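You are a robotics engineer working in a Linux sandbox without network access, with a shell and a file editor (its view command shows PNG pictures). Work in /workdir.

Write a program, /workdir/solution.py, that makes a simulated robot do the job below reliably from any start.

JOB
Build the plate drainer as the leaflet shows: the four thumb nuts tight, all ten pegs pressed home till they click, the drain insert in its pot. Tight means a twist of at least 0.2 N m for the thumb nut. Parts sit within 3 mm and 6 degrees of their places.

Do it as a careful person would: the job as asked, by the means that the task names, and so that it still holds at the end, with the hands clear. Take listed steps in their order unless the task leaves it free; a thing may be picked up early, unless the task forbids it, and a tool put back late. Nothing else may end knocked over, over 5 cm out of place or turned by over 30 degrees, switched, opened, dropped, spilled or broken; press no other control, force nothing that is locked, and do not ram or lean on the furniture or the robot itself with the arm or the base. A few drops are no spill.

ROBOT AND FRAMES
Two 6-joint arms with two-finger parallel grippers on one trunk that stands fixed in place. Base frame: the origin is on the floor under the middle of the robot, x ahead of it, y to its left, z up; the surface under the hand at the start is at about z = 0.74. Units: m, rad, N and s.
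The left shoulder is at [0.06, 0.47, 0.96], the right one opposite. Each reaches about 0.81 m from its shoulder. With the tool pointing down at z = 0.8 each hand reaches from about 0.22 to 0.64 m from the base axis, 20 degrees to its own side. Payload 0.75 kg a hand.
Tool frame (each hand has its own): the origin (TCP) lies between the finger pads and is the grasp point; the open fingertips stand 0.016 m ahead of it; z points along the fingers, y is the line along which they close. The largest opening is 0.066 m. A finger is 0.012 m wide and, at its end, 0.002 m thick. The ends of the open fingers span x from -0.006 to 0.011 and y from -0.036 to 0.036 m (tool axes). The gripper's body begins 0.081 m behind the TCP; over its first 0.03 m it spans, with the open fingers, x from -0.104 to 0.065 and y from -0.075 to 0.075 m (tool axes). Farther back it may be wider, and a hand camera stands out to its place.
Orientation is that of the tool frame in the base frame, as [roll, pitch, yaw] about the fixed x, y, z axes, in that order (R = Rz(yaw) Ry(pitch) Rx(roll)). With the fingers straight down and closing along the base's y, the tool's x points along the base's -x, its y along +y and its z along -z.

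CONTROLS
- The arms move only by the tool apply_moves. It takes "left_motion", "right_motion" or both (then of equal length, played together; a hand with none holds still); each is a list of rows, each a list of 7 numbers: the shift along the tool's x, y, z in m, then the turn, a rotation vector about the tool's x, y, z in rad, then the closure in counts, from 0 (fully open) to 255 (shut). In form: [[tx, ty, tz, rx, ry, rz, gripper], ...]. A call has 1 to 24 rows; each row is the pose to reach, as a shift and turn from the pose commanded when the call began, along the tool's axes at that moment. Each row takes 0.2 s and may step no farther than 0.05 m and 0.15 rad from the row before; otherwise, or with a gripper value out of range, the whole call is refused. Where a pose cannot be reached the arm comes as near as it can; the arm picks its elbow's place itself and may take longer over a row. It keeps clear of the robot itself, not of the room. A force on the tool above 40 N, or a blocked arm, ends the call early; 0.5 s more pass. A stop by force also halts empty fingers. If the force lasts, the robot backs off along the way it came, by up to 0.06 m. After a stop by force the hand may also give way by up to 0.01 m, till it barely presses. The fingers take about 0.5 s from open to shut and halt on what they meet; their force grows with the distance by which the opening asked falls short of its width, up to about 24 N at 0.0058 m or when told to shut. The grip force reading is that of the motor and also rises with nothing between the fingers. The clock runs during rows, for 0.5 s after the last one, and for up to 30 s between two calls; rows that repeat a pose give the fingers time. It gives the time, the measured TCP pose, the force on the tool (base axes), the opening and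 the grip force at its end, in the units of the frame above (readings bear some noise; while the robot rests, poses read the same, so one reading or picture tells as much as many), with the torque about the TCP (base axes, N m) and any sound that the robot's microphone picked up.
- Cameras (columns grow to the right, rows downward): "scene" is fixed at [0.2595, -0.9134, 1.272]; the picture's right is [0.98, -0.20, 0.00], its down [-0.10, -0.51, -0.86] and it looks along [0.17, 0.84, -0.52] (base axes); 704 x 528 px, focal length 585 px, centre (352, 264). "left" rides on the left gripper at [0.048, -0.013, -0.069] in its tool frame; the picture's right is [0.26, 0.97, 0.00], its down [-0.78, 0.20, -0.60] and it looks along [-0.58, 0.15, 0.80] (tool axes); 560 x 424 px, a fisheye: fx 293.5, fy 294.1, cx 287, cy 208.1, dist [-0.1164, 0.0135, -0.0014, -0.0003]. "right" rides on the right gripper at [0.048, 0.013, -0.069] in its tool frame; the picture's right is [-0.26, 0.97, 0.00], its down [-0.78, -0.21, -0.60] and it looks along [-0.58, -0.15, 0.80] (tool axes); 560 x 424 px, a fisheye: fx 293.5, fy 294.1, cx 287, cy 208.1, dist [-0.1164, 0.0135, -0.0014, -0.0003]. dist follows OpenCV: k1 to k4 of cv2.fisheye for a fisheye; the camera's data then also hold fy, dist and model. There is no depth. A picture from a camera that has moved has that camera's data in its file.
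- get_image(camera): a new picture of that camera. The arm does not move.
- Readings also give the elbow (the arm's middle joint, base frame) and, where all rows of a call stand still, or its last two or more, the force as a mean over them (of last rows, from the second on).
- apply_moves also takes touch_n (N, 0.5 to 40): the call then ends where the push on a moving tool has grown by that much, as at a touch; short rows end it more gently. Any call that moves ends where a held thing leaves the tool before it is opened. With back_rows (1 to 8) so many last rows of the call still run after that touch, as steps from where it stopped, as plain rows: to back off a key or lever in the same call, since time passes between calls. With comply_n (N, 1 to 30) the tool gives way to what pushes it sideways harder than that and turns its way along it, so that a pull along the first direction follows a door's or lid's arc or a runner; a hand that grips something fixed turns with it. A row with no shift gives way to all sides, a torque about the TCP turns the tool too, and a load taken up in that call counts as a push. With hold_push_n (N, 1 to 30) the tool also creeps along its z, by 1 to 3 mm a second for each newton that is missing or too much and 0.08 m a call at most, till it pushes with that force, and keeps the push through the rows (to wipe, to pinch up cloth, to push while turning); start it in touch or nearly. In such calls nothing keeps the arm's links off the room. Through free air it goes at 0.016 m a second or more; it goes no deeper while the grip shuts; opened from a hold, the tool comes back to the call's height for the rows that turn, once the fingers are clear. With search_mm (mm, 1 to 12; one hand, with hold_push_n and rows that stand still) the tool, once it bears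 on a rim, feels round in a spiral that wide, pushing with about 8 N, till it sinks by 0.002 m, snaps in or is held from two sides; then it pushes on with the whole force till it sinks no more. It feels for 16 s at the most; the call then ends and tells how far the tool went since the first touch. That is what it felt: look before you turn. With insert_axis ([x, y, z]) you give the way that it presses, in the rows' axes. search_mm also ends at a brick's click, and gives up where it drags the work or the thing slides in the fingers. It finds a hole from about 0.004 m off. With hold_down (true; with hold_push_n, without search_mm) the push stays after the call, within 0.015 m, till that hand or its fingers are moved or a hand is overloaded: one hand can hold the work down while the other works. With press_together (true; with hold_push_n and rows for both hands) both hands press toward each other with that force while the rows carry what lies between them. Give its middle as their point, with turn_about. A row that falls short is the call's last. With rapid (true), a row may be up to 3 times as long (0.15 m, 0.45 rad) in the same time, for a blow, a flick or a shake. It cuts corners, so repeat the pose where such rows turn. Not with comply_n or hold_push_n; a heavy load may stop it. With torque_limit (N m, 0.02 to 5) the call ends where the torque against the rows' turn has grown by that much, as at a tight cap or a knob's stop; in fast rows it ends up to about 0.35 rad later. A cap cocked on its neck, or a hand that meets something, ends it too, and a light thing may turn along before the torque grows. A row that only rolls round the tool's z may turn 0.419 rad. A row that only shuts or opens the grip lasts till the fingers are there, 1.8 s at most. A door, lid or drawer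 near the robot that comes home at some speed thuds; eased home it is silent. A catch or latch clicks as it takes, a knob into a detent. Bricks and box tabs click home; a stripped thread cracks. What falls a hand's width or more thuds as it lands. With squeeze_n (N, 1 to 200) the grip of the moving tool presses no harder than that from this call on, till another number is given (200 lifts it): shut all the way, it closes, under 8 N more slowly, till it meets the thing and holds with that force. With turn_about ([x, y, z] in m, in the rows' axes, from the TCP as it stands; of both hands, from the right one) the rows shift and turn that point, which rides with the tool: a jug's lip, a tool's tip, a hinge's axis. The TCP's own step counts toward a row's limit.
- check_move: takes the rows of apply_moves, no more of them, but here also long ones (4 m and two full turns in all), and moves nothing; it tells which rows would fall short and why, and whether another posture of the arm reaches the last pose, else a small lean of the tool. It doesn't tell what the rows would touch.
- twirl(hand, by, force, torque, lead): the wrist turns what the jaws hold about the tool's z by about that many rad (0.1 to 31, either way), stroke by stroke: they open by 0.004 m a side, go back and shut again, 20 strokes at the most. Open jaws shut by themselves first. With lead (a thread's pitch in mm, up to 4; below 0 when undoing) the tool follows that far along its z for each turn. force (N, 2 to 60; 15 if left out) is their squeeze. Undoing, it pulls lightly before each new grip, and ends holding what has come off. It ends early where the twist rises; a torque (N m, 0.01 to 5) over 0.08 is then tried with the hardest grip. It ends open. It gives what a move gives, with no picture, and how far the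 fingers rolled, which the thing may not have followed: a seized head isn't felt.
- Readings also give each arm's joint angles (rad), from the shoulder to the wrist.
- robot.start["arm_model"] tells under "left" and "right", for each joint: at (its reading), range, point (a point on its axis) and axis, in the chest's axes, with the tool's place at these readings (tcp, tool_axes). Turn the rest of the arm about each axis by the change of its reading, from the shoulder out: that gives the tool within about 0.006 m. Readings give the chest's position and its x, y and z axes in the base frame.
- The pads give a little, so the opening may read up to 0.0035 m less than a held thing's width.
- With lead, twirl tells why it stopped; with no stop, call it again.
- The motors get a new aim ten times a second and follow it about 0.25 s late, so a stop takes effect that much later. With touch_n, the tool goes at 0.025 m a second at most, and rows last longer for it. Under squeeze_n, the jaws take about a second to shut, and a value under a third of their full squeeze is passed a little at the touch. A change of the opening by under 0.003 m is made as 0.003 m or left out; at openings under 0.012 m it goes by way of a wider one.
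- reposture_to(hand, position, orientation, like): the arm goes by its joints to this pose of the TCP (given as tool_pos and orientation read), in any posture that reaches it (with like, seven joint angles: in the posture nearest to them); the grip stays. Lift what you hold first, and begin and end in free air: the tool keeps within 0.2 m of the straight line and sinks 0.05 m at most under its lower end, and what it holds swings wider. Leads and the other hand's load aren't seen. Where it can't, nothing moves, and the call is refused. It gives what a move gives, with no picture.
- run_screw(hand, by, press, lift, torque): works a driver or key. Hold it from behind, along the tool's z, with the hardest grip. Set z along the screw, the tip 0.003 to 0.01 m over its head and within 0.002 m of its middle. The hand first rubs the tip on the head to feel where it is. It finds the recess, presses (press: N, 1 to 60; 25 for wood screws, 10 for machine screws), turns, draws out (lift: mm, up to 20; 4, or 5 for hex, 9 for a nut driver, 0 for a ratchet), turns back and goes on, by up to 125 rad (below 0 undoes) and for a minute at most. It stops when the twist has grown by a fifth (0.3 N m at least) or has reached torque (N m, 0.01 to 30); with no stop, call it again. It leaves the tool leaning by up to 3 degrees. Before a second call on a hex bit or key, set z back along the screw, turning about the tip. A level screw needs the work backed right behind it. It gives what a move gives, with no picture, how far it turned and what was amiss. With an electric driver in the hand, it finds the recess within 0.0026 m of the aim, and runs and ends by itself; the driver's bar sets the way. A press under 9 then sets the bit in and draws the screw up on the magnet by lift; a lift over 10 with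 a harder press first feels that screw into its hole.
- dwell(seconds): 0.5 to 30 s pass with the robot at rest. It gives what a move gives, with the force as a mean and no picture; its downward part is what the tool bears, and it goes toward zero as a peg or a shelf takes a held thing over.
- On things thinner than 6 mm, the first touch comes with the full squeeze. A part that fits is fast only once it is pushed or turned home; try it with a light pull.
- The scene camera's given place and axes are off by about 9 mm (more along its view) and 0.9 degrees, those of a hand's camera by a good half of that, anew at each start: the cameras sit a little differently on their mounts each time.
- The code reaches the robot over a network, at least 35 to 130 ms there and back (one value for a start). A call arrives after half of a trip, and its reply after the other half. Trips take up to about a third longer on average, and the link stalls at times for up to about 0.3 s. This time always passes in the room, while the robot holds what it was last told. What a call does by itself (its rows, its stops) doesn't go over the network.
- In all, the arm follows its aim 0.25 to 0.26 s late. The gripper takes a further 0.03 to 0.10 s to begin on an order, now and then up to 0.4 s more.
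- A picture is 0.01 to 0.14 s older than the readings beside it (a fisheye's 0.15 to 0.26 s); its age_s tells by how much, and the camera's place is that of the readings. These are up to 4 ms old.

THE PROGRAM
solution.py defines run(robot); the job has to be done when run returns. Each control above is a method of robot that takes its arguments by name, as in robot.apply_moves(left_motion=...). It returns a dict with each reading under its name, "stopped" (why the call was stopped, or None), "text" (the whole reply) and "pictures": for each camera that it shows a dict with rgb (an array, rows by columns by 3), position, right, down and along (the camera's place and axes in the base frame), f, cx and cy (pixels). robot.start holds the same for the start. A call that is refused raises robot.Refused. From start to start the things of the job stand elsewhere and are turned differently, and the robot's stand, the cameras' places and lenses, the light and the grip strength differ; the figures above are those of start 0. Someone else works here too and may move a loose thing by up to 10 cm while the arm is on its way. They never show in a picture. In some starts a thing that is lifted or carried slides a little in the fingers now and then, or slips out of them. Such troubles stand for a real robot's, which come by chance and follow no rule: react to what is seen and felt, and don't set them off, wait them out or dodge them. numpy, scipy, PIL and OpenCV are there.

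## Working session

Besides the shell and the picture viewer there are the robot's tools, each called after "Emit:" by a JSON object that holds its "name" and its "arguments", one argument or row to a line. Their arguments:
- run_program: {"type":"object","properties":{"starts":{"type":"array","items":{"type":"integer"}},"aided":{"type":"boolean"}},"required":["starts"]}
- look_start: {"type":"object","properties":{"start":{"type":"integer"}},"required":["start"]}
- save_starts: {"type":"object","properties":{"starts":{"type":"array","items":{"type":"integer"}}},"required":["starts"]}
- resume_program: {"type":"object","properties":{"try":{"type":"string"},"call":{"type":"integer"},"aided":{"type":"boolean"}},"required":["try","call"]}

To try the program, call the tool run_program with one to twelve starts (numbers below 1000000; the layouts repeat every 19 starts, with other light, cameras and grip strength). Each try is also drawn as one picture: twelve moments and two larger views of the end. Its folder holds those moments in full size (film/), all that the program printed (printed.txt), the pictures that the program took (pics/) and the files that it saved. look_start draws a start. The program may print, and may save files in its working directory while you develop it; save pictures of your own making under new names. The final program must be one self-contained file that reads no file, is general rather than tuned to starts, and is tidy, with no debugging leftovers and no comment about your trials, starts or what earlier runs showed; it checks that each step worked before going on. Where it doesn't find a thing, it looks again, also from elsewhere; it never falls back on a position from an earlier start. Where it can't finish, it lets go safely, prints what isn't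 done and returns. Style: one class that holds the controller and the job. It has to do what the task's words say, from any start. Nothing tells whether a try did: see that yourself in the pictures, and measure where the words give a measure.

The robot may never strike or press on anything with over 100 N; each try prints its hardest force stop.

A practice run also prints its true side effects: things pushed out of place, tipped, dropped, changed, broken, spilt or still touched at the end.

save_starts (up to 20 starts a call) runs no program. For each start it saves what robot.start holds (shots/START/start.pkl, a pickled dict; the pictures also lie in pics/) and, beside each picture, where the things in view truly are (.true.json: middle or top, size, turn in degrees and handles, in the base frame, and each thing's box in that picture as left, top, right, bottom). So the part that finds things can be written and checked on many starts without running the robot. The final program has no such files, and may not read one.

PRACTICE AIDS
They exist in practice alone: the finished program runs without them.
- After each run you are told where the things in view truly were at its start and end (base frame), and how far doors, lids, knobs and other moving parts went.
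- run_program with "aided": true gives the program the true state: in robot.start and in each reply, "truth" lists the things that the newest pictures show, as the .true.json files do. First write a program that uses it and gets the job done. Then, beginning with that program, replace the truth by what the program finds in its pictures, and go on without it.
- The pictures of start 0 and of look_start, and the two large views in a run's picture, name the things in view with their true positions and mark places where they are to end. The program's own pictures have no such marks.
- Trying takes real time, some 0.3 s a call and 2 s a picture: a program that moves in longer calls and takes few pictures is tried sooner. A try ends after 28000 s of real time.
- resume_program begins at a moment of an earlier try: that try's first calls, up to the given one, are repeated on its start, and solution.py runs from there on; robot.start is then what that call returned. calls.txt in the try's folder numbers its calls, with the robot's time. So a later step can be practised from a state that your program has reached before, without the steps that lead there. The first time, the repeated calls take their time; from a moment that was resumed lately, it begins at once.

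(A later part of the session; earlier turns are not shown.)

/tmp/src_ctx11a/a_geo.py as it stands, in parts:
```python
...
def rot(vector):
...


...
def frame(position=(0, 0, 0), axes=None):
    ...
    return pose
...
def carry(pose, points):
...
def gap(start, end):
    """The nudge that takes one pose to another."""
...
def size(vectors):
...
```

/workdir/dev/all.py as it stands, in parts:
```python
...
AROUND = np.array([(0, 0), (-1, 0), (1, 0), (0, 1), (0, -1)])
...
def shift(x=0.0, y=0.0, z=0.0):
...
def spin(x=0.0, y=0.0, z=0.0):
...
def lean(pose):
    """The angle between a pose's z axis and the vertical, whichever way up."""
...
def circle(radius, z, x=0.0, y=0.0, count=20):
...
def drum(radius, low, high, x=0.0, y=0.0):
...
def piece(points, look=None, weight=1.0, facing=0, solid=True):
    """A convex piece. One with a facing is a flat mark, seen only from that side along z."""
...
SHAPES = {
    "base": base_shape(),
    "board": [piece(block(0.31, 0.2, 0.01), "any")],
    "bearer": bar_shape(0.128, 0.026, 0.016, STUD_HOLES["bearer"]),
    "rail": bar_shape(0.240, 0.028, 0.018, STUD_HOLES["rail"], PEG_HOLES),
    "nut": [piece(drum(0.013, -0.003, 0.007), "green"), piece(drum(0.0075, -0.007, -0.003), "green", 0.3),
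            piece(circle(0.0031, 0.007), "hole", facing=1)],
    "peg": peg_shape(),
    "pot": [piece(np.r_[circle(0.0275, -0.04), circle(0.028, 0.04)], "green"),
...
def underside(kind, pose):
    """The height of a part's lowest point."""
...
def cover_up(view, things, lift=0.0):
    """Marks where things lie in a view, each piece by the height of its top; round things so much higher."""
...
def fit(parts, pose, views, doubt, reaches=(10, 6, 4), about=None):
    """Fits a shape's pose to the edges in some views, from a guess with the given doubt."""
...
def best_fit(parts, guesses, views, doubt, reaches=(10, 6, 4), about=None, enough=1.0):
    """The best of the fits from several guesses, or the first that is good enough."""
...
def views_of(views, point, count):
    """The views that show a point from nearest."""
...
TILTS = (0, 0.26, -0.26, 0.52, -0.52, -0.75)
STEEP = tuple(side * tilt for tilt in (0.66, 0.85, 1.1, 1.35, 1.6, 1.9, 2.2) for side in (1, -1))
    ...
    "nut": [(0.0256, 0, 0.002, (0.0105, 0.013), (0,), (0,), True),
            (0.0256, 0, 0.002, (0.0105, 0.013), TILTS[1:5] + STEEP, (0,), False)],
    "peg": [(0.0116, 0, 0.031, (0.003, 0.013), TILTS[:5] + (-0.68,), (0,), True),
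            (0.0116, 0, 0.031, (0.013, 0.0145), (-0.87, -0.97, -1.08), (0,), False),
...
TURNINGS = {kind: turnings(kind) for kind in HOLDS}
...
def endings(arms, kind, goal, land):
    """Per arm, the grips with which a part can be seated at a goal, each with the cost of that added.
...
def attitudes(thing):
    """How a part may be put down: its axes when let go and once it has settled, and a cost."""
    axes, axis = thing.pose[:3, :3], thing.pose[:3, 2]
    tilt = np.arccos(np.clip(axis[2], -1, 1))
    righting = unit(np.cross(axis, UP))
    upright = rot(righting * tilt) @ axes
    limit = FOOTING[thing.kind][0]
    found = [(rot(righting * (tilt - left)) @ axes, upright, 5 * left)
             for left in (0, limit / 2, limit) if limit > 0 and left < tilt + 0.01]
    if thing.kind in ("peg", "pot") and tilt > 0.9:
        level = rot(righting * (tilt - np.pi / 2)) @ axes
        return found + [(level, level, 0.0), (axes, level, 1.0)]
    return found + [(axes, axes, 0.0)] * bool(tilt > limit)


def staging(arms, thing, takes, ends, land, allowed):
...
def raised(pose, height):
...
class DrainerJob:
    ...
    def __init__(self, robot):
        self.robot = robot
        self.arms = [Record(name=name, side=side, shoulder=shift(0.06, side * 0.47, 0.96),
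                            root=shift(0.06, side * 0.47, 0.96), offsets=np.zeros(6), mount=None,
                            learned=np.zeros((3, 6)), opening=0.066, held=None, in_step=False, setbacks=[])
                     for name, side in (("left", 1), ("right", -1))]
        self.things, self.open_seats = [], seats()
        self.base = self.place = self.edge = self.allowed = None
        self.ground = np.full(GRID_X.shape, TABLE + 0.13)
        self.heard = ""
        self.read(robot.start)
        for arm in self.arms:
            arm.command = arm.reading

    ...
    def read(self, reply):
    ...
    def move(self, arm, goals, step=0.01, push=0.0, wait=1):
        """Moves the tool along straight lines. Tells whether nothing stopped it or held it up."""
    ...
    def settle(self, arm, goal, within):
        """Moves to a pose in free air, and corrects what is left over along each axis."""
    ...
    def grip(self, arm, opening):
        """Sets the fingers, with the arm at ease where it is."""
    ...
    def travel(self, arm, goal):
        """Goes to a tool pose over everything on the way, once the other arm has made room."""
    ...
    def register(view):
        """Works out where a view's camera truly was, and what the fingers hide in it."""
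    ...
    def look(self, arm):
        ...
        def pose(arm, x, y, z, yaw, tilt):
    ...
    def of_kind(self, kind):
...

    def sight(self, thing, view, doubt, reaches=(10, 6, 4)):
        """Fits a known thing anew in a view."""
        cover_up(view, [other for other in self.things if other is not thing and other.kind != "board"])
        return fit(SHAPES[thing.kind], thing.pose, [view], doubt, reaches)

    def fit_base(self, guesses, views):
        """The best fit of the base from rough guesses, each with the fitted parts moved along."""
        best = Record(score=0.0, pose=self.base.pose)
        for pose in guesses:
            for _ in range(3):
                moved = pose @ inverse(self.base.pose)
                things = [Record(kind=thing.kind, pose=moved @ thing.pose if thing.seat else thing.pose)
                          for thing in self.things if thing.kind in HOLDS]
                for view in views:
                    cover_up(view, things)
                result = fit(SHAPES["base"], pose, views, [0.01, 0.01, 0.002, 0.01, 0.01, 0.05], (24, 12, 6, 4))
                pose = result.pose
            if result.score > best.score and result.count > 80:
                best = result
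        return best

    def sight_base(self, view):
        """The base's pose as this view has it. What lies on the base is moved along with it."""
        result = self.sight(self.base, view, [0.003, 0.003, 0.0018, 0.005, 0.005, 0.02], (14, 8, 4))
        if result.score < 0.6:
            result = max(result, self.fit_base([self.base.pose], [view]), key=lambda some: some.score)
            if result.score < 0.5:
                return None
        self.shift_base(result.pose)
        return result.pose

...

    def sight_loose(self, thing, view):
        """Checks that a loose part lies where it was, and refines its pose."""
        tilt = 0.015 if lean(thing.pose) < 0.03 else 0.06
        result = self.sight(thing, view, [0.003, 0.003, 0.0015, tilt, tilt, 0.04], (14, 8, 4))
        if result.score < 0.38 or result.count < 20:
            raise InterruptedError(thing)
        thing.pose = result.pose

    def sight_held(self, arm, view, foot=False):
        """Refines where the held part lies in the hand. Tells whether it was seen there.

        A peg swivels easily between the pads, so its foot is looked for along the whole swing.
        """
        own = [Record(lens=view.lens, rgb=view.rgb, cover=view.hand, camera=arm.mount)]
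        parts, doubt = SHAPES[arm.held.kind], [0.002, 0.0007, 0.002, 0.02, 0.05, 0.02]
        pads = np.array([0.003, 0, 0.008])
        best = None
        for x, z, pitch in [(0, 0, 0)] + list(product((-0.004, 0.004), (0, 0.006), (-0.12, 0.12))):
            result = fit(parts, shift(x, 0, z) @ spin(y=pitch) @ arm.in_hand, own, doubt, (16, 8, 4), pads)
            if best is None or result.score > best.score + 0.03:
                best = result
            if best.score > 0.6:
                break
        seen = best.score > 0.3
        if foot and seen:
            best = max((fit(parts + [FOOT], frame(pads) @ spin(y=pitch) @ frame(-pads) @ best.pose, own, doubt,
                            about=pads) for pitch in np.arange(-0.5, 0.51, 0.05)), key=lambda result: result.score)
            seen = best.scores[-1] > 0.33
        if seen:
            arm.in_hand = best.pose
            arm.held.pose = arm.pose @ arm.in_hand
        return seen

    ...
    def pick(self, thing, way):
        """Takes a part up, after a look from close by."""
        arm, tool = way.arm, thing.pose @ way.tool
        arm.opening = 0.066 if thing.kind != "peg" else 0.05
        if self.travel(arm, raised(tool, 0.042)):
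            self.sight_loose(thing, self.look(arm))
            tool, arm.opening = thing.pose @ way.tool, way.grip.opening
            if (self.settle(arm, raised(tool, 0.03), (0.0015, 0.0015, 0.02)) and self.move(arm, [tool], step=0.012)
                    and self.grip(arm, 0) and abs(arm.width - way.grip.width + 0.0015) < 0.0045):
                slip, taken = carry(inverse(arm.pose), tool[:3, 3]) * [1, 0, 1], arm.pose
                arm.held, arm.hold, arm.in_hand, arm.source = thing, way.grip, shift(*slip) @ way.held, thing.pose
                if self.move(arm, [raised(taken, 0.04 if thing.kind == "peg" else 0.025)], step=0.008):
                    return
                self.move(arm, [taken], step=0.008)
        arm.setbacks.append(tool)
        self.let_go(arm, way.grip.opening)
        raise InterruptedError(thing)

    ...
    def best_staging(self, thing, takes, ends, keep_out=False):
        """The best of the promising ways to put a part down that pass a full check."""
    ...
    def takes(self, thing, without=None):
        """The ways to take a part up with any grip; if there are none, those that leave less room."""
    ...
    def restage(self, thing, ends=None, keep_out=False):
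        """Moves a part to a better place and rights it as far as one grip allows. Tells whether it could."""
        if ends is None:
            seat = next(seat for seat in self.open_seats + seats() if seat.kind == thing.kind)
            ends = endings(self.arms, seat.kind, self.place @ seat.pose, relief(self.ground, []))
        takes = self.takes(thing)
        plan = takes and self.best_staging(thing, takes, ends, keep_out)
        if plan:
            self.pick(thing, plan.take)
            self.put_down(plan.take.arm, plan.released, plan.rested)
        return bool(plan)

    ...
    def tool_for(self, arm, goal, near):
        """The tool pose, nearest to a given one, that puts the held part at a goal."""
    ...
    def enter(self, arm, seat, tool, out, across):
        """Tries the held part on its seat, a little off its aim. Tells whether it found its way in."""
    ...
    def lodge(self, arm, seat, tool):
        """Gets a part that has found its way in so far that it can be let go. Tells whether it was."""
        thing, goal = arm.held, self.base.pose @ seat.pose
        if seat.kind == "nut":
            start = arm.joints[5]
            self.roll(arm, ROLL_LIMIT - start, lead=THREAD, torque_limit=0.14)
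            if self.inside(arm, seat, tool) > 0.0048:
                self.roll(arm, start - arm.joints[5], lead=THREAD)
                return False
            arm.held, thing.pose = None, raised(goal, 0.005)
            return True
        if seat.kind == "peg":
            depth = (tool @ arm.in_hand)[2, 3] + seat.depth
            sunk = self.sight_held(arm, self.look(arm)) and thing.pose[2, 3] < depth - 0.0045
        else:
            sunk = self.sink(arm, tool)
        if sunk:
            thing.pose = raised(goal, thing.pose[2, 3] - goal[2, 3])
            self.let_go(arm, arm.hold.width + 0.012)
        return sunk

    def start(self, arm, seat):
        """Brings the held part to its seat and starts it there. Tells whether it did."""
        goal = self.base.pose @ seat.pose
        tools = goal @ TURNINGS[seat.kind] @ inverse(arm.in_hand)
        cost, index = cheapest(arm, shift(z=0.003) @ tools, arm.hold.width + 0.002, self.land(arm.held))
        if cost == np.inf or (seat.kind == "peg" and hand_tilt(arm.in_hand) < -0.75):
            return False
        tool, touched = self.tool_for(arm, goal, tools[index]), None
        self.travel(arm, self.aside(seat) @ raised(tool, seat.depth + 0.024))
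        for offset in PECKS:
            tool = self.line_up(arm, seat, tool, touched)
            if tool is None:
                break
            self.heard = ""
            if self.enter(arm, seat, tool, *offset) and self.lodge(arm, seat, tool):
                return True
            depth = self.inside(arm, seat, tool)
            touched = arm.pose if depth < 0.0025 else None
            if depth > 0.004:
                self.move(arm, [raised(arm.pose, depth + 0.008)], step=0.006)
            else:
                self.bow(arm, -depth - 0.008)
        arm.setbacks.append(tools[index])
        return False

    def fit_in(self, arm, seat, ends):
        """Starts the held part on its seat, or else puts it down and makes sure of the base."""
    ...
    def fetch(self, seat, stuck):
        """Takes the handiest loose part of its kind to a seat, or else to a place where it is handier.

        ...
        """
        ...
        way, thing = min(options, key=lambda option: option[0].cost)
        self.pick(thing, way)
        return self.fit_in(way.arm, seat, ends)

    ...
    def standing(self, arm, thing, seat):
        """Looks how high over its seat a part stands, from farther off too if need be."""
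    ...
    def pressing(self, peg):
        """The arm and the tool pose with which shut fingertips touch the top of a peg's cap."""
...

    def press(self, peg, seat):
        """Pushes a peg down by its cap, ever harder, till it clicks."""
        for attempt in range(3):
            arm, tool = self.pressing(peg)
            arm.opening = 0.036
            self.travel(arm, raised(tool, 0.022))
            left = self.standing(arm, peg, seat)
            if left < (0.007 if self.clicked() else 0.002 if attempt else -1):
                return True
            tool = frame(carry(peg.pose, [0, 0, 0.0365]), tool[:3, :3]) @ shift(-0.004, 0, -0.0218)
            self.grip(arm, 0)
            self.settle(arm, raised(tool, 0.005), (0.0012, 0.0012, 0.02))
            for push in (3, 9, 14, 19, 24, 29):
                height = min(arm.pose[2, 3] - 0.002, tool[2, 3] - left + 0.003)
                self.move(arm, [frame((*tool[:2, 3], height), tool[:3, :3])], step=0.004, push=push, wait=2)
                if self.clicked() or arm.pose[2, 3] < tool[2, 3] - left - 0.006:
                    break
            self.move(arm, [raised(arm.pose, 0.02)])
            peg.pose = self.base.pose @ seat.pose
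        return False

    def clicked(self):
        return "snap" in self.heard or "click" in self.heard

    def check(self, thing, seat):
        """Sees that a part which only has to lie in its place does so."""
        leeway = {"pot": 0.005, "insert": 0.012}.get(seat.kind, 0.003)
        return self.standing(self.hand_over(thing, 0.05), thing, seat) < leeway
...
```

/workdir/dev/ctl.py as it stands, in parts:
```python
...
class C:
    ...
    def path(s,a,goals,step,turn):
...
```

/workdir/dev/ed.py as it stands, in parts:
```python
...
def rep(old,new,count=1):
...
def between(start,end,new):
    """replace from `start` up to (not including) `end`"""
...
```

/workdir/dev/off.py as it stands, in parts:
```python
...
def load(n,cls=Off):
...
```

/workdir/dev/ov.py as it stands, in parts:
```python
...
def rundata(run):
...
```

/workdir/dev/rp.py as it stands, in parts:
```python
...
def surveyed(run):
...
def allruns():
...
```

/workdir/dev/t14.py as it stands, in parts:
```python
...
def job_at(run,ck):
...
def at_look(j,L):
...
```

```bash
cd /workdir && cat > dev/t23.py <<'E'
exec(open('/workdir/dev/t14.py').read().split("if __name__")[0])
FLIP=shift(z=0.002)@spin(x=np.pi)@shift(z=-0.002)
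def shp(w,hole):
    return [piece(drum(0.013, -0.003, 0.007), "green"), piece(drum(0.0075, -0.007, -0.003), "green", w), piece(circle(0.0031, 0.007), "hole", facing=1)]+[piece(circle(0.0031,-0.007),"hole",facing=-1)]*hole
def test(tag,pose,V):
    o=tag
    for w,hole in ((.3,0),(.3,1),(1,1)):
        for p in (pose,pose@FLIP):
            r=fit(shp(w,hole),p,V,[.004]*3+[.15]*3,(9,5,4)); r=fit(shp(w,hole),r.pose,V,[.004]*3+[.15]*3,(9,5,4))
            o+=' %.2f'%r.score
            if w==1: o+='%s a%s z%.0f'%(r.scores,r.pose[:3,2].round(1),1000*underside('nut',r.pose))
        o+=' |'
    print(o)
np.set_printoptions(precision=2)
for run,ck,ns in (('046_start54',455,(459,)),('044_start49',None,(459,))):
    D=rundata(run); j=job_at(run,sorted(int(f[:-4]) for f in os.listdir(f'/workdir/runs/{run}/ck'))[3])
    for n in ns:
        arm,v=at_look(j,D['by'][n]); nut=[t for t in j.of_kind('nut') if lean(t.pose)>1][0]
        cover_up(v,[t for t in j.things if t is not nut and t.kind!='board']); test(run+' close',nut.pose,[v])
    arm,v=at_look(j,D['by'][466]); own=Record(lens=v.lens,rgb=v.rgb,cover=v.hand,camera=arm.mount); test(' held',arm.in_hand,[own])
    arm,v=at_look(j,D['by'][470]); nut=[t for t in j.of_kind('nut') if not t.seat][0]; cover_up(v,[t for t in j.things if t is not nut and t.kind!='board']); 
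    r=best_fit(SHAPES['nut'],[shift(x,y,z)@nut.pose for x,y in AROUND*.004 for z in (0,-.004)],[v],[.004]*3+[.15]*3); test(' put',r.pose,[v])
for run in allruns():
    if int(run[9:])%19 in (11,16,0,1,5):
        j,V=surveyed(run)
        if os.path.exists('/workdir/dev/cache/J%s.pkl'%run[9:]): 
            vars(j).update(pickle.load(open('/workdir/dev/cache/J%s.pkl'%run[9:],'rb')))
        else: vars(j).update(vars(job_at(run,42)))
        for v in V: v.arm=j.arms[v.arm.name=='right']; j.register(v)
        for nut in j.of_kind('nut'):
            if lean(nut.pose)>.2 or nut.pose[2,2]<0:
                for v in V: cover_up(v,[t for t in j.things if t is not nut and t.kind!='board'])
                test('%s(%d) l%d'%(run,int(run[9:])%19,np.degrees(np.arccos(nut.pose[2,2]))),nut.pose,views_of(V,nut.pose[:3,3],5))
E
./py dev/t23.py
```

```text
046_start54 close 0.63 0.59 | 0.56 0.59 | 0.45[0.71 0.02 0.   0.32] a[ 0.5 -0.9 -0.1] z742 0.56[0.72 0.37 0.34 0.  ] a[-0.5  0.9 -0. ] z742 |
 held 0.60 0.71 | 0.53 0.71 | 0.40[0.76 0.01 0.   0.28] a[-1.  0.  0.] z-1 0.60[0.77 0.3  0.85 0.  ] a[ 1. -0.  0.] z-1 |
 put 0.68 0.80 | 0.68 0.78 | 0.55[0.91 0.01 0.19 0.  ] a[-0.  0.  1.] z776 0.62[0.89 0.07 0.   0.82] a[-0.  0. -1.] z778 |
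044_start49 close 0.73 0.60 | 0.65 0.60 | 0.60[0.77 0.44 0.   0.25] a[1.  0.2 0. ] z740 0.51[0.76 0.17 0.13 0.  ] a[-1.  -0.2 -0. ] z740 |
 held 0.65 0.53 | 0.65 0.53 | 0.52[0.69 0.35 0.   0.42] a[-0.9  0.1  0.4] z-4 0.42[0.76 0.05 0.19 0.  ] a[ 0.9 -0.1 -0.4] z-3 |
 put 0.73 0.51 | 0.73 0.42 | 0.58[0.81 0.02 0.9  0.  ] a[-0. -0.  1.] z781 0.36[0.57 0.2  0.   0.01] a[ 0.1 -0.  -1. ] z780 |
018_start19(0) l40 0.80 0.77 | 0.80 0.58 | 0.69[0.87 0.19 0.85 0.  ] a[0.  0.7 0.8] z738 0.50[0.85 0.2  0.   0.26] a[-0.  -0.6 -0.8] z738 |
018_start20(1) l45 0.60 0.58 | 0.60 0.62 | 0.53[0.68 0.32 0.55 0.  ] a[-0.7 -0.   0.7] z739 0.48[0.7  0.26 0.   0.34] a[ 0.8  0.1 -0.6] z735 |
018_start24(5) l35 0.80 0.76 | 0.80 0.64 | 0.67[0.9  0.26 0.88 0.  ] a[ 0.2 -0.5  0.8] z739 0.54[0.86 0.24 0.   0.4 ] a[-0.3  0.4 -0.9] z739 |
018_start24(5) l29 0.70 0.67 | 0.70 0.56 | 0.59[0.76 0.11 0.77 0.  ] a[-0.1  0.5  0.9] z740 0.46[0.77 0.09 0.   0.3 ] a[ 0.  -0.5 -0.9] z741 |
019_start30(11) l81 0.68 0.54 | 0.57 0.54 | 0.52[0.76 0.34 0.   0.42] a[1.  0.1 0.1] z739 0.50[0.76 0.33 0.35 0.  ] a[-1.  -0.1 -0.1] z739 |
019_start35(16) l91 0.74 0.72 | 0.64 0.72 | 0.54[0.86 0.2  0.   0.31] a[ 0.4 -0.9 -0. ] z739 0.63[0.85 0.35 0.55 0.  ] a[-0.5  0.9  0. ] z739 |
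039_start38(0) l41 0.81 0.82 | 0.81 0.59 | 0.70[0.93 0.2  0.8  0.  ] a[0.  0.7 0.7] z738 0.52[0.93 0.23 0.   0.17] a[-0.  -0.7 -0.7] z738 |
044_start39(1) l49 0.63 0.72 | 0.63 0.57 | 0.57[0.72 0.37 0.56 0.  ] a[-0.8  0.   0.6] z739 0.50[0.84 0.12 0.   0.31] a[ 0.8  0.  -0.5] z738 |
044_start43(5) l30 0.81 0.77 | 0.81 0.69 | 0.67[0.88 0.07 0.9  0.  ] a[-0.2  0.4  0.9] z738 0.56[0.86 0.06 0.   0.54] a[ 0.  -0.4 -0.9] z740 |
044_start43(5) l33 0.67 0.56 | 0.67 0.49 | 0.50[0.69 0.19 0.94 0.05] a[ 0.3 -0.5  0.8] z738 0.42[0.68 0.22 0.   0.13] a[-0.3  0.5 -0.8] z737 |
044_start49(11) l81 0.62 0.55 | 0.45 0.55 | 0.42[0.71 0.29 0.   0.2 ] a[1.  0.1 0.2] z740 0.50[0.68 0.33 0.45 0.  ] a[-1.  -0.2 -0.1] z741 |
046_start54(16) l92 0.65 0.53 | 0.55 0.53 | 0.48[0.73 0.25 0.   0.26] a[ 0.4 -0.9 -0.1] z740 0.50[0.74 0.38 0.08 0.  ] a[-0.4  0.9  0. ] z741 |
```

```bash
cd /workdir && cp -r src /tmp/src_ctx12a && grep -n "AROUND" src/*.py && cat > dev/e1.py <<'E'
exec(open('/workdir/dev/ed.py').read())
# --- nut facing
rep('''            piece(circle(0.0031, 0.007), "hole", facing=1)],
''','''            piece(circle(0.0031, 0.007), "hole", facing=1), piece(circle(0.0031, -0.007), "hole", 0.3, -1)],
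''')
between('    def sight(self, thing, view','    def fit_base(','')
rep('''        result = self.sight(self.base, view, [0.003, 0.003, 0.0018, 0.005, 0.005, 0.02], (14, 8, 4))
''','''        self.cover_others(view, self.base)
        result = fit(SHAPES["base"], self.base.pose, [view], [0.003, 0.003, 0.0018, 0.005, 0.005, 0.02], (14, 8, 4))
''')
rep('''    def fit_base(self''','''    def cover_others(self, view, thing):
        cover_up(view, [other for other in self.things if other is not thing and other.kind != "board"])

    def fit_base(self''')
between('    def sight_loose(','    def sight_held(','''    def sight_loose(self, thing, view):
        """Checks that a loose part lies about where it was, and refines its pose.

        A nut looks much the same from both sides, so it is also tried the other way round.
        """
        tilt = 0.015 if lean(thing.pose) < 0.03 else 0.06
        parts, doubt = SHAPES[thing.kind], [0.003, 0.003, 0.0015, tilt, tilt, 0.04]
        self.cover_others(view, thing)
        result = best_fit(parts, [shift(x, y) @ thing.pose for x, y in AROUND * 0.005], [view], doubt, (14, 8, 4),
                          enough=0.5)
        if thing.kind == "nut":
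            flipped = result.pose @ shift(z=0.002) @ spin(x=np.pi) @ shift(z=-0.002)
            other = fit(parts, flipped, [view], [0.003] * 3 + [0.06] * 3)
            result = other if other.scores.sum() > result.scores.sum() + 0.2 else result
        if result.score < 0.38 or result.count < 20:
            raise InterruptedError(thing)
        thing.pose = result.pose

''')
rep('''        """Takes a part up, after a look from close by."""''','''        """Takes a part up, after a look from close by. Leaves it if it lies the other way round."""''')
rep('''            self.sight_loose(thing, self.look(arm))
            tool, arm.opening = thing.pose @ way.tool, way.grip.opening
''','''            self.sight_loose(thing, self.look(arm))
            if size(gap(tool, thing.pose @ way.tool)[3:]) > 1:
                return False
            tool, arm.opening = thing.pose @ way.tool, way.grip.opening
''')
rep('''step=0.008):
                    return
''','''step=0.008):
                    return True
''')
rep('''        if plan:
            self.pick(thing, plan.take)
            self.put_down''','''        if plan and self.pick(thing, plan.take):
            self.put_down''')
rep('''        self.pick(thing, way)
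        return self.fit_in(way.arm, seat, ends)''','''        return self.pick(thing, way) and self.fit_in(way.arm, seat, ends)''')
rep('''            (0.0256, 0, 0.002, (0.0105, 0.013), TILTS[1:5] + STEEP, (0,), False)],
''','''            (0.0256, 0, 0.002, (0.0105, 0.013), TILTS[1:5] + STEEP, (0,), False),
            (0.0256, 0, 0.001, (0.013, 0.0155), (2.35, -2.35, 2.55, -2.55, np.pi), (0,), False)],
''')
rep('''        return found + [(level, level, 0.0), (axes, level, 1.0)]
''','''        return found + [(level, level, 0.0), (axes, level, 1.0)]
    if thing.kind == "nut" and tilt > 2.2:
        found.append((level, level, 0.0))
''')
rep('''    if thing.kind in ("peg", "pot") and tilt > 0.9:
        level = rot(righting * (tilt - np.pi / 2)) @ axes
''','''    if thing.kind in ("peg", "pot") and tilt > 0.9:
''')
rep('''    upright = rot(righting * tilt) @ axes
''','''    upright, level = (rot(righting * (tilt - left)) @ axes for left in (0, np.pi / 2))
''')
# --- pegs
between('    def press(self, peg','    def clicked(','''    def press(self, peg, seat):
        """Pushes a peg down by its cap, ever harder, till it clicks or bears the whole force at its full depth."""
        for _ in range(3):
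            arm, tool = self.pressing(peg)
            arm.opening = 0.036
            self.travel(arm, raised(tool, 0.022))
            left = self.standing(arm, peg, seat)
            if self.clicked():
                break
            tool = frame(carry(peg.pose, [0, 0, 0.0365]), tool[:3, :3]) @ shift(-0.004, 0, -0.0218)
            home = tool[2, 3] - left
            self.grip(arm, 0)
            self.settle(arm, raised(tool, 0.005), (0.0012, 0.0012, 0.02))
            depths = []
            for push in (3, 9, 14, 19, 24, 28, 32):
                height = min(arm.pose[2, 3] - 0.002, home + 0.003)
                self.move(arm, [frame((*tool[:2, 3], height), tool[:3, :3])], step=0.004, push=push, wait=2)
                depths.append(home - arm.pose[2, 3])
                if self.clicked() or depths[-1] > 0.006:
                    break
            self.move(arm, [raised(arm.pose, 0.02)])
            peg.pose = self.base.pose @ seat.pose
            if not self.clicked() and -0.001 < min(depths) and max(depths) < 0.004:
                return True
        return self.clicked()

''')
rep('''            self.heard = ""
            if self.enter(''','''            if self.enter(''')
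rep('''        tool, touched = self.tool_for(arm, goal, tools[index]), None
''','''        tool, touched, self.heard = self.tool_for(arm, goal, tools[index]), None, ""
''')
rep('''            sunk = self.sight_held(arm, self.look(arm)) and thing.pose[2, 3] < depth - 0.0045''','''            sunk = self.clicked() or (self.sight_held(arm, self.look(arm)) and thing.pose[2, 3] < depth - 0.0045)''')
E
python3 dev/e1.py && grep -n "self.sight(" src/*.py; grep -n "^def unit" -A4 src/a_geo.py; cat > dev/t24.py <<'E'
exec(open('/workdir/dev/t14.py').read().split("if __name__")[0])
run='046_start54'
D=rundata(run); j=job_at(run,455)
for a in j.arms: a.setbacks=[]
arm,v=at_look(j,D['by'][493])
seat=j.open_seats[0]
for x,y,z in ((.3292,.0052,.7871),(.55,-.1,.747),(.55,.05,.747),(.45,.3,.757),(.37,.03,.753),(.6,-.25,.757),(.35,-.3,.757)):
  for tilt in (np.pi,np.pi-.01):
    nut=Record(kind='nut',pose=shift(x,y,z)@spin(x=tilt),seat=None); j.things.append(nut)
    land=j.land(); ends=endings(j.arms,'nut',j.base.pose@seat.pose,land)
    tk=j.takes(nut); t0=time.time(); p=tk and j.best_staging(nut,tk,ends)
    print((x,y,z),[(w.arm.name[0],round(w.grip.tilt,2),round(w.cost,1)) for w in tk][:5],p and (p.take.arm.name,p.take.grip.tilt,p.released[:3,3],round(np.degrees(np.arccos(p.released[2,2]))),round(np.degrees(np.arccos(p.rested[2,2]))),round(p.total,1)),round(time.time()-t0,1))
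    j.things.pop()
E
./py dev/t24.py
```

```text
src/a_geo.py:22:AROUND = np.array([(0, 0), (-1, 0), (1, 0), (0, 1), (0, -1)])
src/f_job.py:303:                    guesses = [shift(x, y) @ base for x, y in AROUND * 0.018 * (manner is wide)]
77:def unit(vectors):
78-    return vectors / (size(vectors)[..., None] + 1e-12)
79-
80-
81-def heading(vector):
(0.3292, 0.0052, 0.7871) [('l', 3.14, np.float64(0.4)), ('r', 3.14, np.float64(0.6)), ('r', -2.55, np.float64(0.8)), ('l', -2.55, np.float64(0.9)), ('l', 2.55, np.float64(1.5))] ('left', 3.141592653589793, array([0.388 , 0.244 , 0.7565]), 180, 180, np.float64(31.2)) 0.3
(0.3292, 0.0052, 0.7871) [('l', 3.14, np.float64(0.4)), ('r', 3.14, np.float64(0.6)), ('r', -2.55, np.float64(0.7)), ('l', -2.55, np.float64(0.9)), ('r', 2.55, np.float64(1.5))] ('right', -2.35, array([ 0.5   , -0.044 ,  0.7531]), 90, 90, np.float64(16.0)) 0.3
(0.55, -0.1, 0.747) [('r', -2.55, np.float64(1.1)), ('r', 2.55, np.float64(1.8)), ('r', 2.35, np.float64(2.5)), ('r', 3.14, np.float64(4.5))] ('right', -2.55, array([ 0.532, -0.1  ,  0.747]), 180, 180, np.float64(32.0)) 0.2
(0.55, -0.1, 0.747) [('r', -2.55, np.float64(1.1)), ('r', 2.55, np.float64(1.7)), ('r', 2.35, np.float64(2.5)), ('r', 3.14, np.float64(4.8))] ('right', -2.55, array([ 0.392 , -0.52  ,  0.7531]), 90, 90, np.float64(16.3)) 0.2
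(0.55, 0.05, 0.747) [('l', -2.55, np.float64(0.9)), ('l', 2.55, np.float64(1.8)), ('l', 2.35, np.float64(2.6)), ('r', 2.35, np.float64(4.3)), ('l', 3.14, np.float64(9.5))] ('left', -2.55, array([0.56 , 0.068, 0.747]), 180, 180, np.float64(31.9)) 0.2
(0.55, 0.05, 0.747) [('l', -2.55, np.float64(1.0)), ('l', 2.55, np.float64(1.8)), ('l', 2.35, np.float64(2.7)), ('r', 2.35, np.float64(4.2)), ('l', 3.14, np.float64(8.8))] ('right', 2.35, array([ 0.372, -0.364,  0.763]), 90, 90, np.float64(21.6)) 0.4
(0.45, 0.3, 0.757) [('l', 3.14, np.float64(0.3)), ('l', -2.55, np.float64(0.5)), ('l', -2.35, np.float64(1.2)), ('l', 2.55, np.float64(1.7)), ('l', 2.35, np.float64(2.2))] ('left', 3.141592653589793, array([0.448 , 0.292 , 0.7564]), 180, 180, np.float64(30.3)) 0.2
(0.45, 0.3, 0.757) [('l', 3.14, np.float64(0.3)), ('l', -2.55, np.float64(0.5)), ('l', -2.35, np.float64(1.2)), ('l', 2.55, np.float64(1.7)), ('l', 2.35, np.float64(2.1))] ('left', 2.35, array([0.448 , 0.292 , 0.7625]), 90, 90, np.float64(15.7)) 0.3
(0.37, 0.03, 0.753) [('l', 3.14, np.float64(0.4)), ('r', 3.14, np.float64(3.2))] ('left', 3.141592653589793, array([0.416 , 0.232 , 0.7564]), 180, 180, np.float64(31.1)) 0.3
(0.37, 0.03, 0.753) [('l', 3.14, np.float64(0.4)), ('r', 3.14, np.float64(4.1))] ('left', 3.141592653589793, array([0.416 , 0.232 , 0.7566]), 179, 179, np.float64(31.0)) 0.2
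(0.6, -0.25, 0.757) [('r', -2.55, np.float64(1.1)), ('r', -2.35, np.float64(1.5)), ('r', 2.55, np.float64(1.9)), ('r', 3.14, np.float64(2.0)), ('r', 2.35, np.float64(2.6))] ('right', -2.55, array([ 0.588, -0.196,  0.747]), 180, 180, np.float64(32.1)) 0.2
(0.6, -0.25, 0.757) [('r', -2.55, np.float64(1.1)), ('r', -2.35, np.float64(1.6)), ('r', 2.55, np.float64(1.9)), ('r', 3.14, np.float64(2.0)), ('r', 2.35, np.float64(2.6))] ('right', -2.55, array([ 0.588 , -0.196 ,  0.7471]), 179, 179, np.float64(32.2)) 0.2
(0.35, -0.3, 0.757) [('r', 3.14, np.float64(0.3)), ('r', -2.55, np.float64(0.6)), ('r', 2.55, np.float64(1.8)), ('r', 2.35, np.float64(2.2))] ('right', 3.141592653589793, array([ 0.5  , -0.196,  0.747]), 180, 180, np.float64(30.9)) 0.3
(0.35, -0.3, 0.757) [('r', 3.14, np.float64(0.3)), ('r', -2.55, np.float64(0.7)), ('r', 2.55, np.float64(1.8)), ('r', 2.35, np.float64(2.3)), ('r', -2.35, np.float64(4.3))] None 0.5
```

```bash
cd /workdir && cat > dev/e1.py <<'E'
exec(open('/workdir/dev/ed.py').read())
rep('''    upright, level = (rot(righting * (tilt - left)) @ axes for left in (0, np.pi / 2))
''','''    upright = rot(righting * tilt) @ axes
''')
rep('''    if thing.kind in ("peg", "pot") and tilt > 0.9:
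''','''    if thing.kind in ("peg", "pot") and tilt > 0.9:
        level = rot(righting * (tilt - np.pi / 2)) @ axes
''')
rep('''        found.append((level, level, 0.0))
''','''        found += [(edgewise, edgewise, 0.0) for edgewise in (spin(x=np.pi / 2) @ TURNINGS["nut"][::2])[:, :3, :3]]
''')
E
python3 dev/e1.py; ./py dev/t24.py | cut -c1-30,150-300 >/dev/null; ./py dev/t24.py | sed 's/\[.*\] (/ (/' 
```

```text
(0.3292, 0.0052, 0.7871)  ('left', -2.55, array([0.476 , 0.292 , 0.7624]), 90, 90, np.float64(16.0)) 0.8
(0.3292, 0.0052, 0.7871)  ('left', -2.55, array([0.448 , 0.292 , 0.7624]), 90, 90, np.float64(16.1)) 0.7
(0.55, -0.1, 0.747)  ('right', -2.55, array([ 0.392 , -0.52  ,  0.7531]), 90, 90, np.float64(16.3)) 0.6
(0.55, -0.1, 0.747)  ('right', -2.55, array([ 0.392 , -0.52  ,  0.7531]), 90, 90, np.float64(16.3)) 0.5
(0.55, 0.05, 0.747)  ('left', -2.55, array([0.532 , 0.292 , 0.7623]), 90, 90, np.float64(15.5)) 0.6
(0.55, 0.05, 0.747)  ('left', -2.55, array([0.532 , 0.292 , 0.7623]), 90, 90, np.float64(15.5)) 0.6
(0.45, 0.3, 0.757)  ('left', -2.55, array([0.476 , 0.292 , 0.7624]), 90, 90, np.float64(15.0)) 0.6
(0.45, 0.3, 0.757)  ('left', -2.55, array([0.476 , 0.292 , 0.7624]), 90, 90, np.float64(15.0)) 0.6
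(0.37, 0.03, 0.753)  ('left', 3.141592653589793, array([0.416 , 0.232 , 0.7564]), 180, 180, np.float64(31.1)) 0.5
(0.37, 0.03, 0.753)  ('left', 3.141592653589793, array([0.416 , 0.232 , 0.7566]), 179, 179, np.float64(31.0)) 0.5
(0.6, -0.25, 0.757)  ('right', -2.35, array([ 0.532, -0.196,  0.753]), 90, 90, np.float64(15.5)) 0.6
(0.6, -0.25, 0.757)  ('right', -2.35, array([ 0.532, -0.196,  0.753]), 90, 90, np.float64(15.6)) 0.6
(0.35, -0.3, 0.757)  ('right', -2.55, array([ 0.392 , -0.52  ,  0.7531]), 90, 90, np.float64(15.1)) 0.6
(0.35, -0.3, 0.757)  ('right', -2.55, array([ 0.372, -0.324,  0.763]), 90, 90, np.float64(15.4)) 0.7
```

```bash
cd /workdir && cat dev/t19.py; dev/lg 046_start59 'install far rail' 130 170
```

```text
import re,glob,sys
for d in sorted(glob.glob('/workdir/runs/0[234]*')):
    try: L=open(d+'/log.txt').read().split('\n')
    except: continue
    out=[]
    for i,l in enumerate(L):
        m=re.search(r'> enter (\w+) (\w+ (?:rail|bearer)) \(([-\d.]+),([-\d.]+),([-\d.]+)\)l(\d+) (\S+) (\S+)',l)
        if m:
            k=i+1
            while '< enter' not in L[k]: k+=1
            p=[x for x in L[i:k] if re.match(r' *#\d',x)][-1]; q=re.search(r'\(([-\d.]+),([-\d.]+),([-\d.]+)\)',p)
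            dep=26 if 'rail' in m[2] else 42
            out.append('%s%s l%s(%.1f,%.1f) in%.1f'%(m[2][0]+m[2].split()[1][0],'+' if 'True' in L[k] else '-',m[6],float(q[1])-float(m[3]),float(q[2])-float(m[4]),float(m[5])+dep-float(q[3])))
    if any('-' in o.split()[0] for o in out): print(d[-11:],' | '.join(out[:14]))
> install far rail
> pick rail@(472.7,269.9,758.7) l0 left a-0.26 r0.0 o46 c0.8
#144 235.6 L11 (473.8,271.2,816.1) s0.418 q-0.86 F[-1,0,-3] Tz-0.02 w66.1 e(-0.4,1.0,3.7) 200002
- sight_loose rail@(472.7,269.9,758.7) l0 = None [1 fits s0.89 n209 d(0.6,0.3,0.7) r(0.4,4.1,1.7)]
#146 236.9 L3 (476.0,270.8,804.7) s0.418 q-0.87 F[-2,2,4] Tz-0.03 w46.1 e(1.1,0.4,3.5) 120200
#147 238.3 L4 (473.3,272.0,770.2) s0.417 q-0.91 F[-1,0,3] Tz0.01 w46.1 e(-1.6,1.6,-0.9) 122200
#148 239.6 L1 (473.5,272.2,770.1) s0.417 q-0.91 F[0,-1,0] Tz-0.03 w27.7
#149 241.2 L5 (473.3,271.4,795.2) s0.418 q-0.87 F[0,-2,-6] Tz0.03 w27.7 e(-0.2,-0.8,0.1) 100022
> fit_in left far rail
> start left far rail
#150 245.9 L20 (390.4,14.3,831.6) s0.527 q0.76 F[-7,10,-1] Tz0.01 w27.7 e(0.3,1.0,-0.0) 020022
> line_up left far rail (425.1,13.4,781.7)l14 None
#151 247.3 L4 (391.0,13.6,817.8) s0.526 q0.77 F[1,-2,1] Tz0.04 w27.7 e(0.9,0.2,-0.8) 122002
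- sight_held left False = True [1 fits s0.87 n209 d(-0.1,0.3,-0.5) r(-1.0,-7.5,2.3)]
- sight_base  = (381.7,-24.5,740.1)l0 [1 fits s0.76 n103 d(1.5,-0.3,0.1) r(1.7,0.1,-1.4)]
- aim far rail = (426.7,13.4,771.1)l0 [1 fits s0.76 n103 d(1.5,-0.3,0.1) r(1.7,0.1,-1.4)]
#153 249.1 L5 (427.9,14.7,813.0) s0.551 q0.80 F[-10,10,0] Tz-0.06 w27.7 e(1.4,1.9,-2.3) 220222
> enter left far rail (426.5,12.8,781.3)l14 0 0
#154 250.0 L2 (429.7,12.8,814.4) s0.551 q0.80 F[0,1,-2] Tz-0.01 w27.7
#155 251.1 L2 (428.7,11.8,814.3) s0.551 q0.80 F[1,-1,-2] Tz-0.01 w27.7
#156 252.0 L2 (428.7,11.7,814.4) s0.551 q0.80 F[1,-1,-2] Tz-0.01 w27.7
#157 253.0 L2 (427.5,10.9,814.6) s0.551 q0.80 F[0,2,-2] Tz-0.03 w27.7
#158 254.4 L4 (426.9,12.2,808.7) s0.551 q0.80 F[-7,7,6] Tz-0.02 w27.7
#159 255.6 L3 (428.0,10.9,814.9) s0.553 q0.80 F[-2,2,-6] Tz0.00 w27.7
> line_up left far rail (426.5,12.8,781.3)l14 (426.9,12.2,808.7)l14
#160 257.6 L7 (391.1,13.6,818.4) s0.528 q0.76 F[9,-12,-4] Tz0.04 w27.7 e(-0.4,0.7,0.1) 002000
- sight_held left False = True [1 fits s0.88 n209 d(-0.0,0.0,-0.0) r(-1.3,-0.6,0.1)]
- sight_base  = (381.4,-24.6,740.0)l0 [1 fits s0.73 n105 d(-0.3,-0.2,-0.0) r(1.4,0.5,-0.5)]
- aim far rail = (426.5,13.3,771.0)l0 [1 fits s0.73 n105 d(-0.3,-0.2,-0.0) r(1.4,0.5,-0.5)]
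#162 259.4 L5 (426.1,17.6,815.1) s0.548 q0.81 F[-10,12,0] Tz-0.03 w27.7 e(-0.2,1.8,-1.6) 220022
> enter left far rail (426.2,15.8,782.7)l14 0 0
#163 260.4 L2 (427.8,14.7,815.7) s0.548 q0.81 F[7,-7,-2] Tz0.05 w27.7
#164 261.8 L4 (426.9,16.2,808.7) s0.547 q0.81 F[5,-4,11] Tz-0.00 w27.7
#165 263.0 L3 (428.2,15.0,818.6) s0.547 q0.81 F[7,-8,-4] Tz-0.03 w27.7
> line_up left far rail (426.2,15.8,782.7)l14 (426.9,16.2,808.7)l14
#166 265.0 L7 (390.0,15.7,819.0) s0.526 q0.77 F[8,-11,-4] Tz0.04 w27.7 e(-1.2,-0.1,-0.7) 002100
- sight_held left False = True [1 fits s0.89 n208 d(0.0,0.0,0.0) r(-2.0,6.3,-0.2)]
- sight_base  = (381.4,-24.3,740.1)l0 [1 fits s0.69 n103 d(0.0,0.3,0.1) r(1.0,0.6,0.1)]
- aim far rail = (426.5,13.6,771.1)l0 [1 fits s0.69 n103 d(0.0,0.3,0.1) r(1.0,0.6,0.1)]
#168 266.7 L5 (425.2,18.2,815.4) s0.547 q0.81 F[-10,10,0] Tz0.04 w27.7 e(-1.1,2.2,-1.3) 220022
> enter left far rail (426.3,16.0,782.7)l14 -0.0007 0
#169 267.7 L2 (427.8,15.4,815.8) s0.547 q0.81 F[7,-8,-1] Tz0.00 w27.7
#170 268.7 L2 (427.1,17.0,815.2) s0.546 q0.81 F[-1,0,-3] Tz0.02 w27.7
#171 269.7 L2 (427.2,14.9,815.4) s0.546 q0.81 F[6,-7,-1] Tz-0.01 w27.7
#172 270.8 L2 (427.9,17.0,815.0) s0.546 q0.81 F[0,0,-2] Tz-0.04 w27.7
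#173 271.8 L2 (426.4,16.4,814.6) s0.546 q0.80 F[7,-7,-1] Tz-0.05 w27.7
#174 273.2 L4 (425.2,17.5,808.8) s0.546 q0.80 F[-2,2,8] Tz-0.04 w27.7
#175 274.4 L3 (426.0,16.8,816.1) s0.546 q0.80 F[1,-2,-6] Tz0.01 w27.7
> line_up left far rail (426.3,16.0,782.7)l14 (425.2,17.5,808.8)l14
#176 276.4 L7 (390.9,16.5,819.3) s0.524 q0.77 F[10,-11,-4] Tz0.04 w27.7 e(-0.4,0.4,-0.4) 002000
- sight_held left False = True [1 fits s0.88 n209 d(-0.0,-0.0,-0.0) r(-0.8,-7.8,-0.1)]
- sight_base  = (381.6,-24.1,740.0)l0 [1 fits s0.73 n103 d(0.2,0.2,0.0) r(0.7,1.0,0.7)]
- aim far rail = (426.7,13.9,771.0)l0 [1 fits s0.73 n103 d(0.2,0.2,0.0) r(0.7,1.0,0.7)]
#178 278.1 L5 (427.2,17.5,814.7) s0.549 q0.81 F[-10,11,0] Tz-0.06 w27.7 e(0.7,0.9,-2.1) 220222
> enter left far rail (426.5,16.6,782.8)l14 0.0007 0
#179 279.1 L2 (426.9,14.4,815.6) s0.549 q0.81 F[1,-1,-1] Tz0.02 w27.7
#180 280.1 L2 (427.0,14.1,815.7) s0.549 q0.81 F[-5,6,-1] Tz0.03 w27.7
#181 281.5 L4 (425.7,15.6,808.8) s0.549 q0.81 F[-3,3,8] Tz-0.02 w27.7
#182 282.7 L3 (427.4,13.4,818.5) s0.549 q0.80 F[6,-6,-5] Tz0.02 w27.7
> line_up left far rail (426.5,16.6,782.8)l14 (425.7,15.6,808.8)l14
#183 284.7 L7 (390.4,16.2,818.9) s0.526 q0.77 F[10,-10,-3] Tz0.03 w27.7 e(-1.1,-0.5,-0.9) 002100
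- sight_held left False = True [1 fits s0.88 n209 d(-0.0,0.0,-0.0) r(-1.1,0.2,0.0)]
- sight_base  = (381.4,-23.9,739.7)l0 [1 fits s0.74 n103 d(-0.2,0.2,-0.3) r(0.8,1.3,0.3)]
- aim far rail = (426.5,14.1,770.7)l0 [1 fits s0.74 n103 d(-0.2,0.2,-0.3) r(0.8,1.3,0.3)]
#185 286.4 L5 (424.8,18.7,814.4) s0.546 q0.81 F[-9,10,0] Tz0.01 w27.7 e(-1.4,1.1,-2.4) 220122
> enter left far rail (426.2,17.6,782.8)l14 0 0.0007
#186 287.4 L2 (428.8,16.1,815.6) s0.547 q0.81 F[3,-3,0] Tz0.02 w27.7
#187 288.4 L2 (428.7,16.0,815.6) s0.547 q0.80 F[2,-2,-2] Tz0.06 w27.7
#188 289.4 L2 (427.1,17.3,815.1) s0.547 q0.81 F[-1,2,-1] Tz-0.00 w27.7
#189 290.4 L2 (428.3,16.6,815.2) s0.547 q0.81 F[-1,3,0] Tz0.02 w27.7
#190 291.8 L4 (427.4,17.9,808.8) s0.547 q0.81 F[-3,3,8] Tz-0.00 w27.7
#191 293.0 L3 (428.1,16.0,818.8) s0.546 q0.80 F[7,-8,-3] Tz0.01 w27.7
> line_up left far rail (426.2,17.6,782.8)l14 (427.4,17.9,808.8)l14
#192 295.0 L7 (390.0,16.1,820.1) s0.526 q0.76 F[8,-10,-4] Tz0.05 w27.7 e(-1.2,-1.5,0.2) 002000
- sight_held left False = True [1 fits s0.88 n209 d(-0.0,-0.0,-0.0) r(-0.6,2.1,0.1)]
- sight_base  = (381.6,-24.0,739.9)l0 [1 fits s0.75 n104 d(0.2,-0.1,-0.1) r(0.8,0.6,-1.1)]
- aim far rail = (426.7,13.9,770.9)l0 [1 fits s0.75 n104 d(0.2,-0.1,-0.1) r(0.8,0.6,-1.1)]
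#194 296.7 L5 (425.5,18.4,815.1) s0.548 q0.81 F[-10,10,0] Tz0.03 w27.7 e(-1.0,1.5,-1.7) 220022
> enter left far rail (426.5,16.9,782.8)l14 0 -0.0007
#195 297.7 L2 (427.1,15.1,815.2) s0.547 q0.81 F[6,-7,-2] Tz0.02 w27.7
#196 298.7 L2 (426.2,16.7,814.2) s0.547 q0.81 F[-2,2,-2] Tz-0.01 w27.7
#197 299.7 L2 (426.3,16.5,814.5) s0.547 q0.81 F[-2,4,-2] Tz0.00 w27.7
#198 300.7 L2 (427.9,15.6,814.6) s0.547 q0.81 F[5,-4,-1] Tz-0.02 w27.7
#199 301.7 L2 (427.2,15.7,814.9) s0.547 q0.81 F[-2,2,-2] Tz0.02 w27.7
#200 303.1 L4 (426.2,16.9,808.6) s0.547 q0.81 F[-5,6,8] Tz0.04 w27.7
#201 304.3 L3 (427.4,15.0,817.4) s0.547 q0.81 F[7,-9,-4] Tz0.01 w27.7
> line_up left far rail (426.5,16.9,782.8)l14 (426.2,16.9,808.6)l14
#202 306.3 L7 (391.0,17.7,819.6) s0.524 q0.77 F[9,-11,-3] Tz0.05 w27.7 e(-0.5,0.7,-0.2) 002000
- sight_held left False = True [1 fits s0.88 n209 d(0.0,-0.0,0.0) r(0.2,-0.9,-0.3)]
- sight_base  = (381.5,-24.2,740.0)l0 [1 fits s0.72 n104 d(-0.1,-0.2,0.0) r(0.8,0.4,-0.6)]
- aim far rail = (426.6,13.7,771.0)l0 [1 fits s0.72 n104 d(-0.1,-0.2,0.0) r(0.8,0.4,-0.6)]
#204 308.1 L5 (426.2,17.4,815.9) s0.548 q0.81 F[-9,10,0] Tz0.04 w27.7 e(-0.2,1.3,-0.7) 220122
> enter left far rail (426.4,16.1,782.6)l14 0 0
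#205 309.1 L2 (428.4,15.0,815.5) s0.547 q0.81 F[7,-7,-1] Tz0.00 w27.7
#206 310.1 L2 (427.0,15.2,813.3) s0.546 q0.81 F[7,-8,-1] Tz0.08 w27.7
#207 311.3 L3 (426.0,16.5,808.5) s0.546 q0.81 F[-3,4,7] Tz-0.02 w27.7
#208 312.5 L3 (427.2,16.1,817.4) s0.546 q0.81 F[5,-6,-4] Tz-0.02 w27.7
> line_up left far rail (426.4,16.1,782.6)l14 (426.0,16.5,808.5)l14
#209 314.5 L7 (391.6,16.0,818.3) s0.526 q0.77 F[8,-10,-4] Tz0.06 w27.7 e(0.1,-0.1,-1.3) 002100
- sight_held left False = True [1 fits s0.87 n207 d(-0.0,-0.0,0.0) r(0.5,8.2,-0.3)]
- sight_base  = (381.6,-24.2,740.0)l0 [1 fits s0.75 n105 d(0.1,0.0,0.0) r(0.9,0.6,0.3)]
- aim far rail = (426.7,13.7,771.1)l0 [1 fits s0.75 n105 d(0.1,0.0,0.0) r(0.9,0.6,0.3)]
#211 316.2 L5 (427.3,16.6,814.4) s0.549 q0.82 F[-7,8,0] Tz0.06 w27.7 e(0.8,0.7,-2.1) 220022
> enter left far rail (426.5,15.9,782.5)l14 -0.0014 0
#212 317.6 L4 (426.5,17.6,808.9) s0.549 q0.82 F[-2,2,7] Tz0.03 w27.7
#213 318.8 L3 (427.4,16.3,816.6) s0.550 q0.82 F[-1,2,-6] Tz0.01 w27.7
> line_up left far rail (426.5,15.9,782.5)l14 (426.5,17.6,808.9)l14
#214 320.8 L7 (391.1,16.8,819.5) s0.525 q0.78 F[9,-11,-4] Tz0.05 w27.7 e(-0.3,0.8,-0.0) 002000
- sight_held left False = True [1 fits s0.88 n208 d(0.0,0.0,-0.0) r(-0.3,-9.9,-0.7)]
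- sight_base  = (381.3,-24.3,739.8)l0 [1 fits s0.76 n103 d(-0.2,-0.1,-0.2) r(1.5,0.5,0.4)]
- aim far rail = (426.4,13.6,770.8)l0 [1 fits s0.76 n103 d(-0.2,-0.1,-0.2) r(1.5,0.5,0.4)]
#216 322.6 L5 (425.4,17.2,815.2) s0.548 q0.81 F[-9,10,0] Tz-0.06 w27.7 e(-0.8,0.1,-1.7) 220222
> enter left far rail (426.2,17.0,782.9)l14 0.0014 0
#217 323.6 L2 (426.9,13.5,815.8) s0.548 q0.81 F[1,0,0] Tz0.03 w27.7
#218 325.0 L4 (425.9,14.6,808.6) s0.548 q0.81 F[1,1,6] Tz0.11 w27.7
#219 326.3 L3 (426.8,12.4,818.4) s0.548 q0.81 F[10,-12,-2] Tz0.02 w27.7
> line_up left far rail (426.2,17.0,782.9)l14 (425.9,14.6,808.6)l14
#220 328.3 L7 (390.1,18.0,820.4) s0.525 q0.77 F[8,-12,-3] Tz0.08 w27.7 e(-1.1,0.9,0.6) 002200
- sight_held left False = True [1 fits s0.88 n209 d(-0.0,0.0,0.0) r(-2.5,5.8,1.3)]
- sight_base  = (381.5,-24.2,740.1)l0 [1 fits s0.76 n103 d(0.2,0.1,0.1) r(1.1,0.9,-0.2)]
- aim far rail = (426.6,13.7,771.1)l0 [1 fits s0.76 n103 d(0.2,0.1,0.1) r(1.1,0.9,-0.2)]
#222 330.0 L5 (425.4,16.4,815.7) s0.549 q0.81 F[-9,10,0] Tz-0.01 w27.7 e(-1.0,0.6,-0.9) 220022
> enter left far rail (426.4,15.7,782.6)l14 0 0.0014
#223 331.0 L2 (429.9,14.8,816.3) s0.549 q0.81 F[5,-6,-1] Tz0.01 w27.7
#224 332.0 L2 (428.4,14.7,815.2) s0.548 q0.81 F[8,-7,-2] Tz0.03 w27.7
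#225 333.4 L4 (427.4,16.1,808.9) s0.548 q0.81 F[-3,5,9] Tz-0.03 w27.7
#226 334.6 L3 (428.2,15.2,817.5) s0.547 q0.81 F[8,-8,-4] Tz0.02 w27.7
> line_up left far rail (426.4,15.7,782.6)l14 (427.4,16.1,808.9)l14
#227 336.6 L7 (389.6,15.3,819.9) s0.527 q0.77 F[8,-11,-4] Tz0.07 w27.7 e(-1.8,-0.5,0.3) 002000
- sight_held left False = True [1 fits s0.88 n207 d(-0.0,-0.0,0.0) r(0.5,3.6,-0.3)]
```

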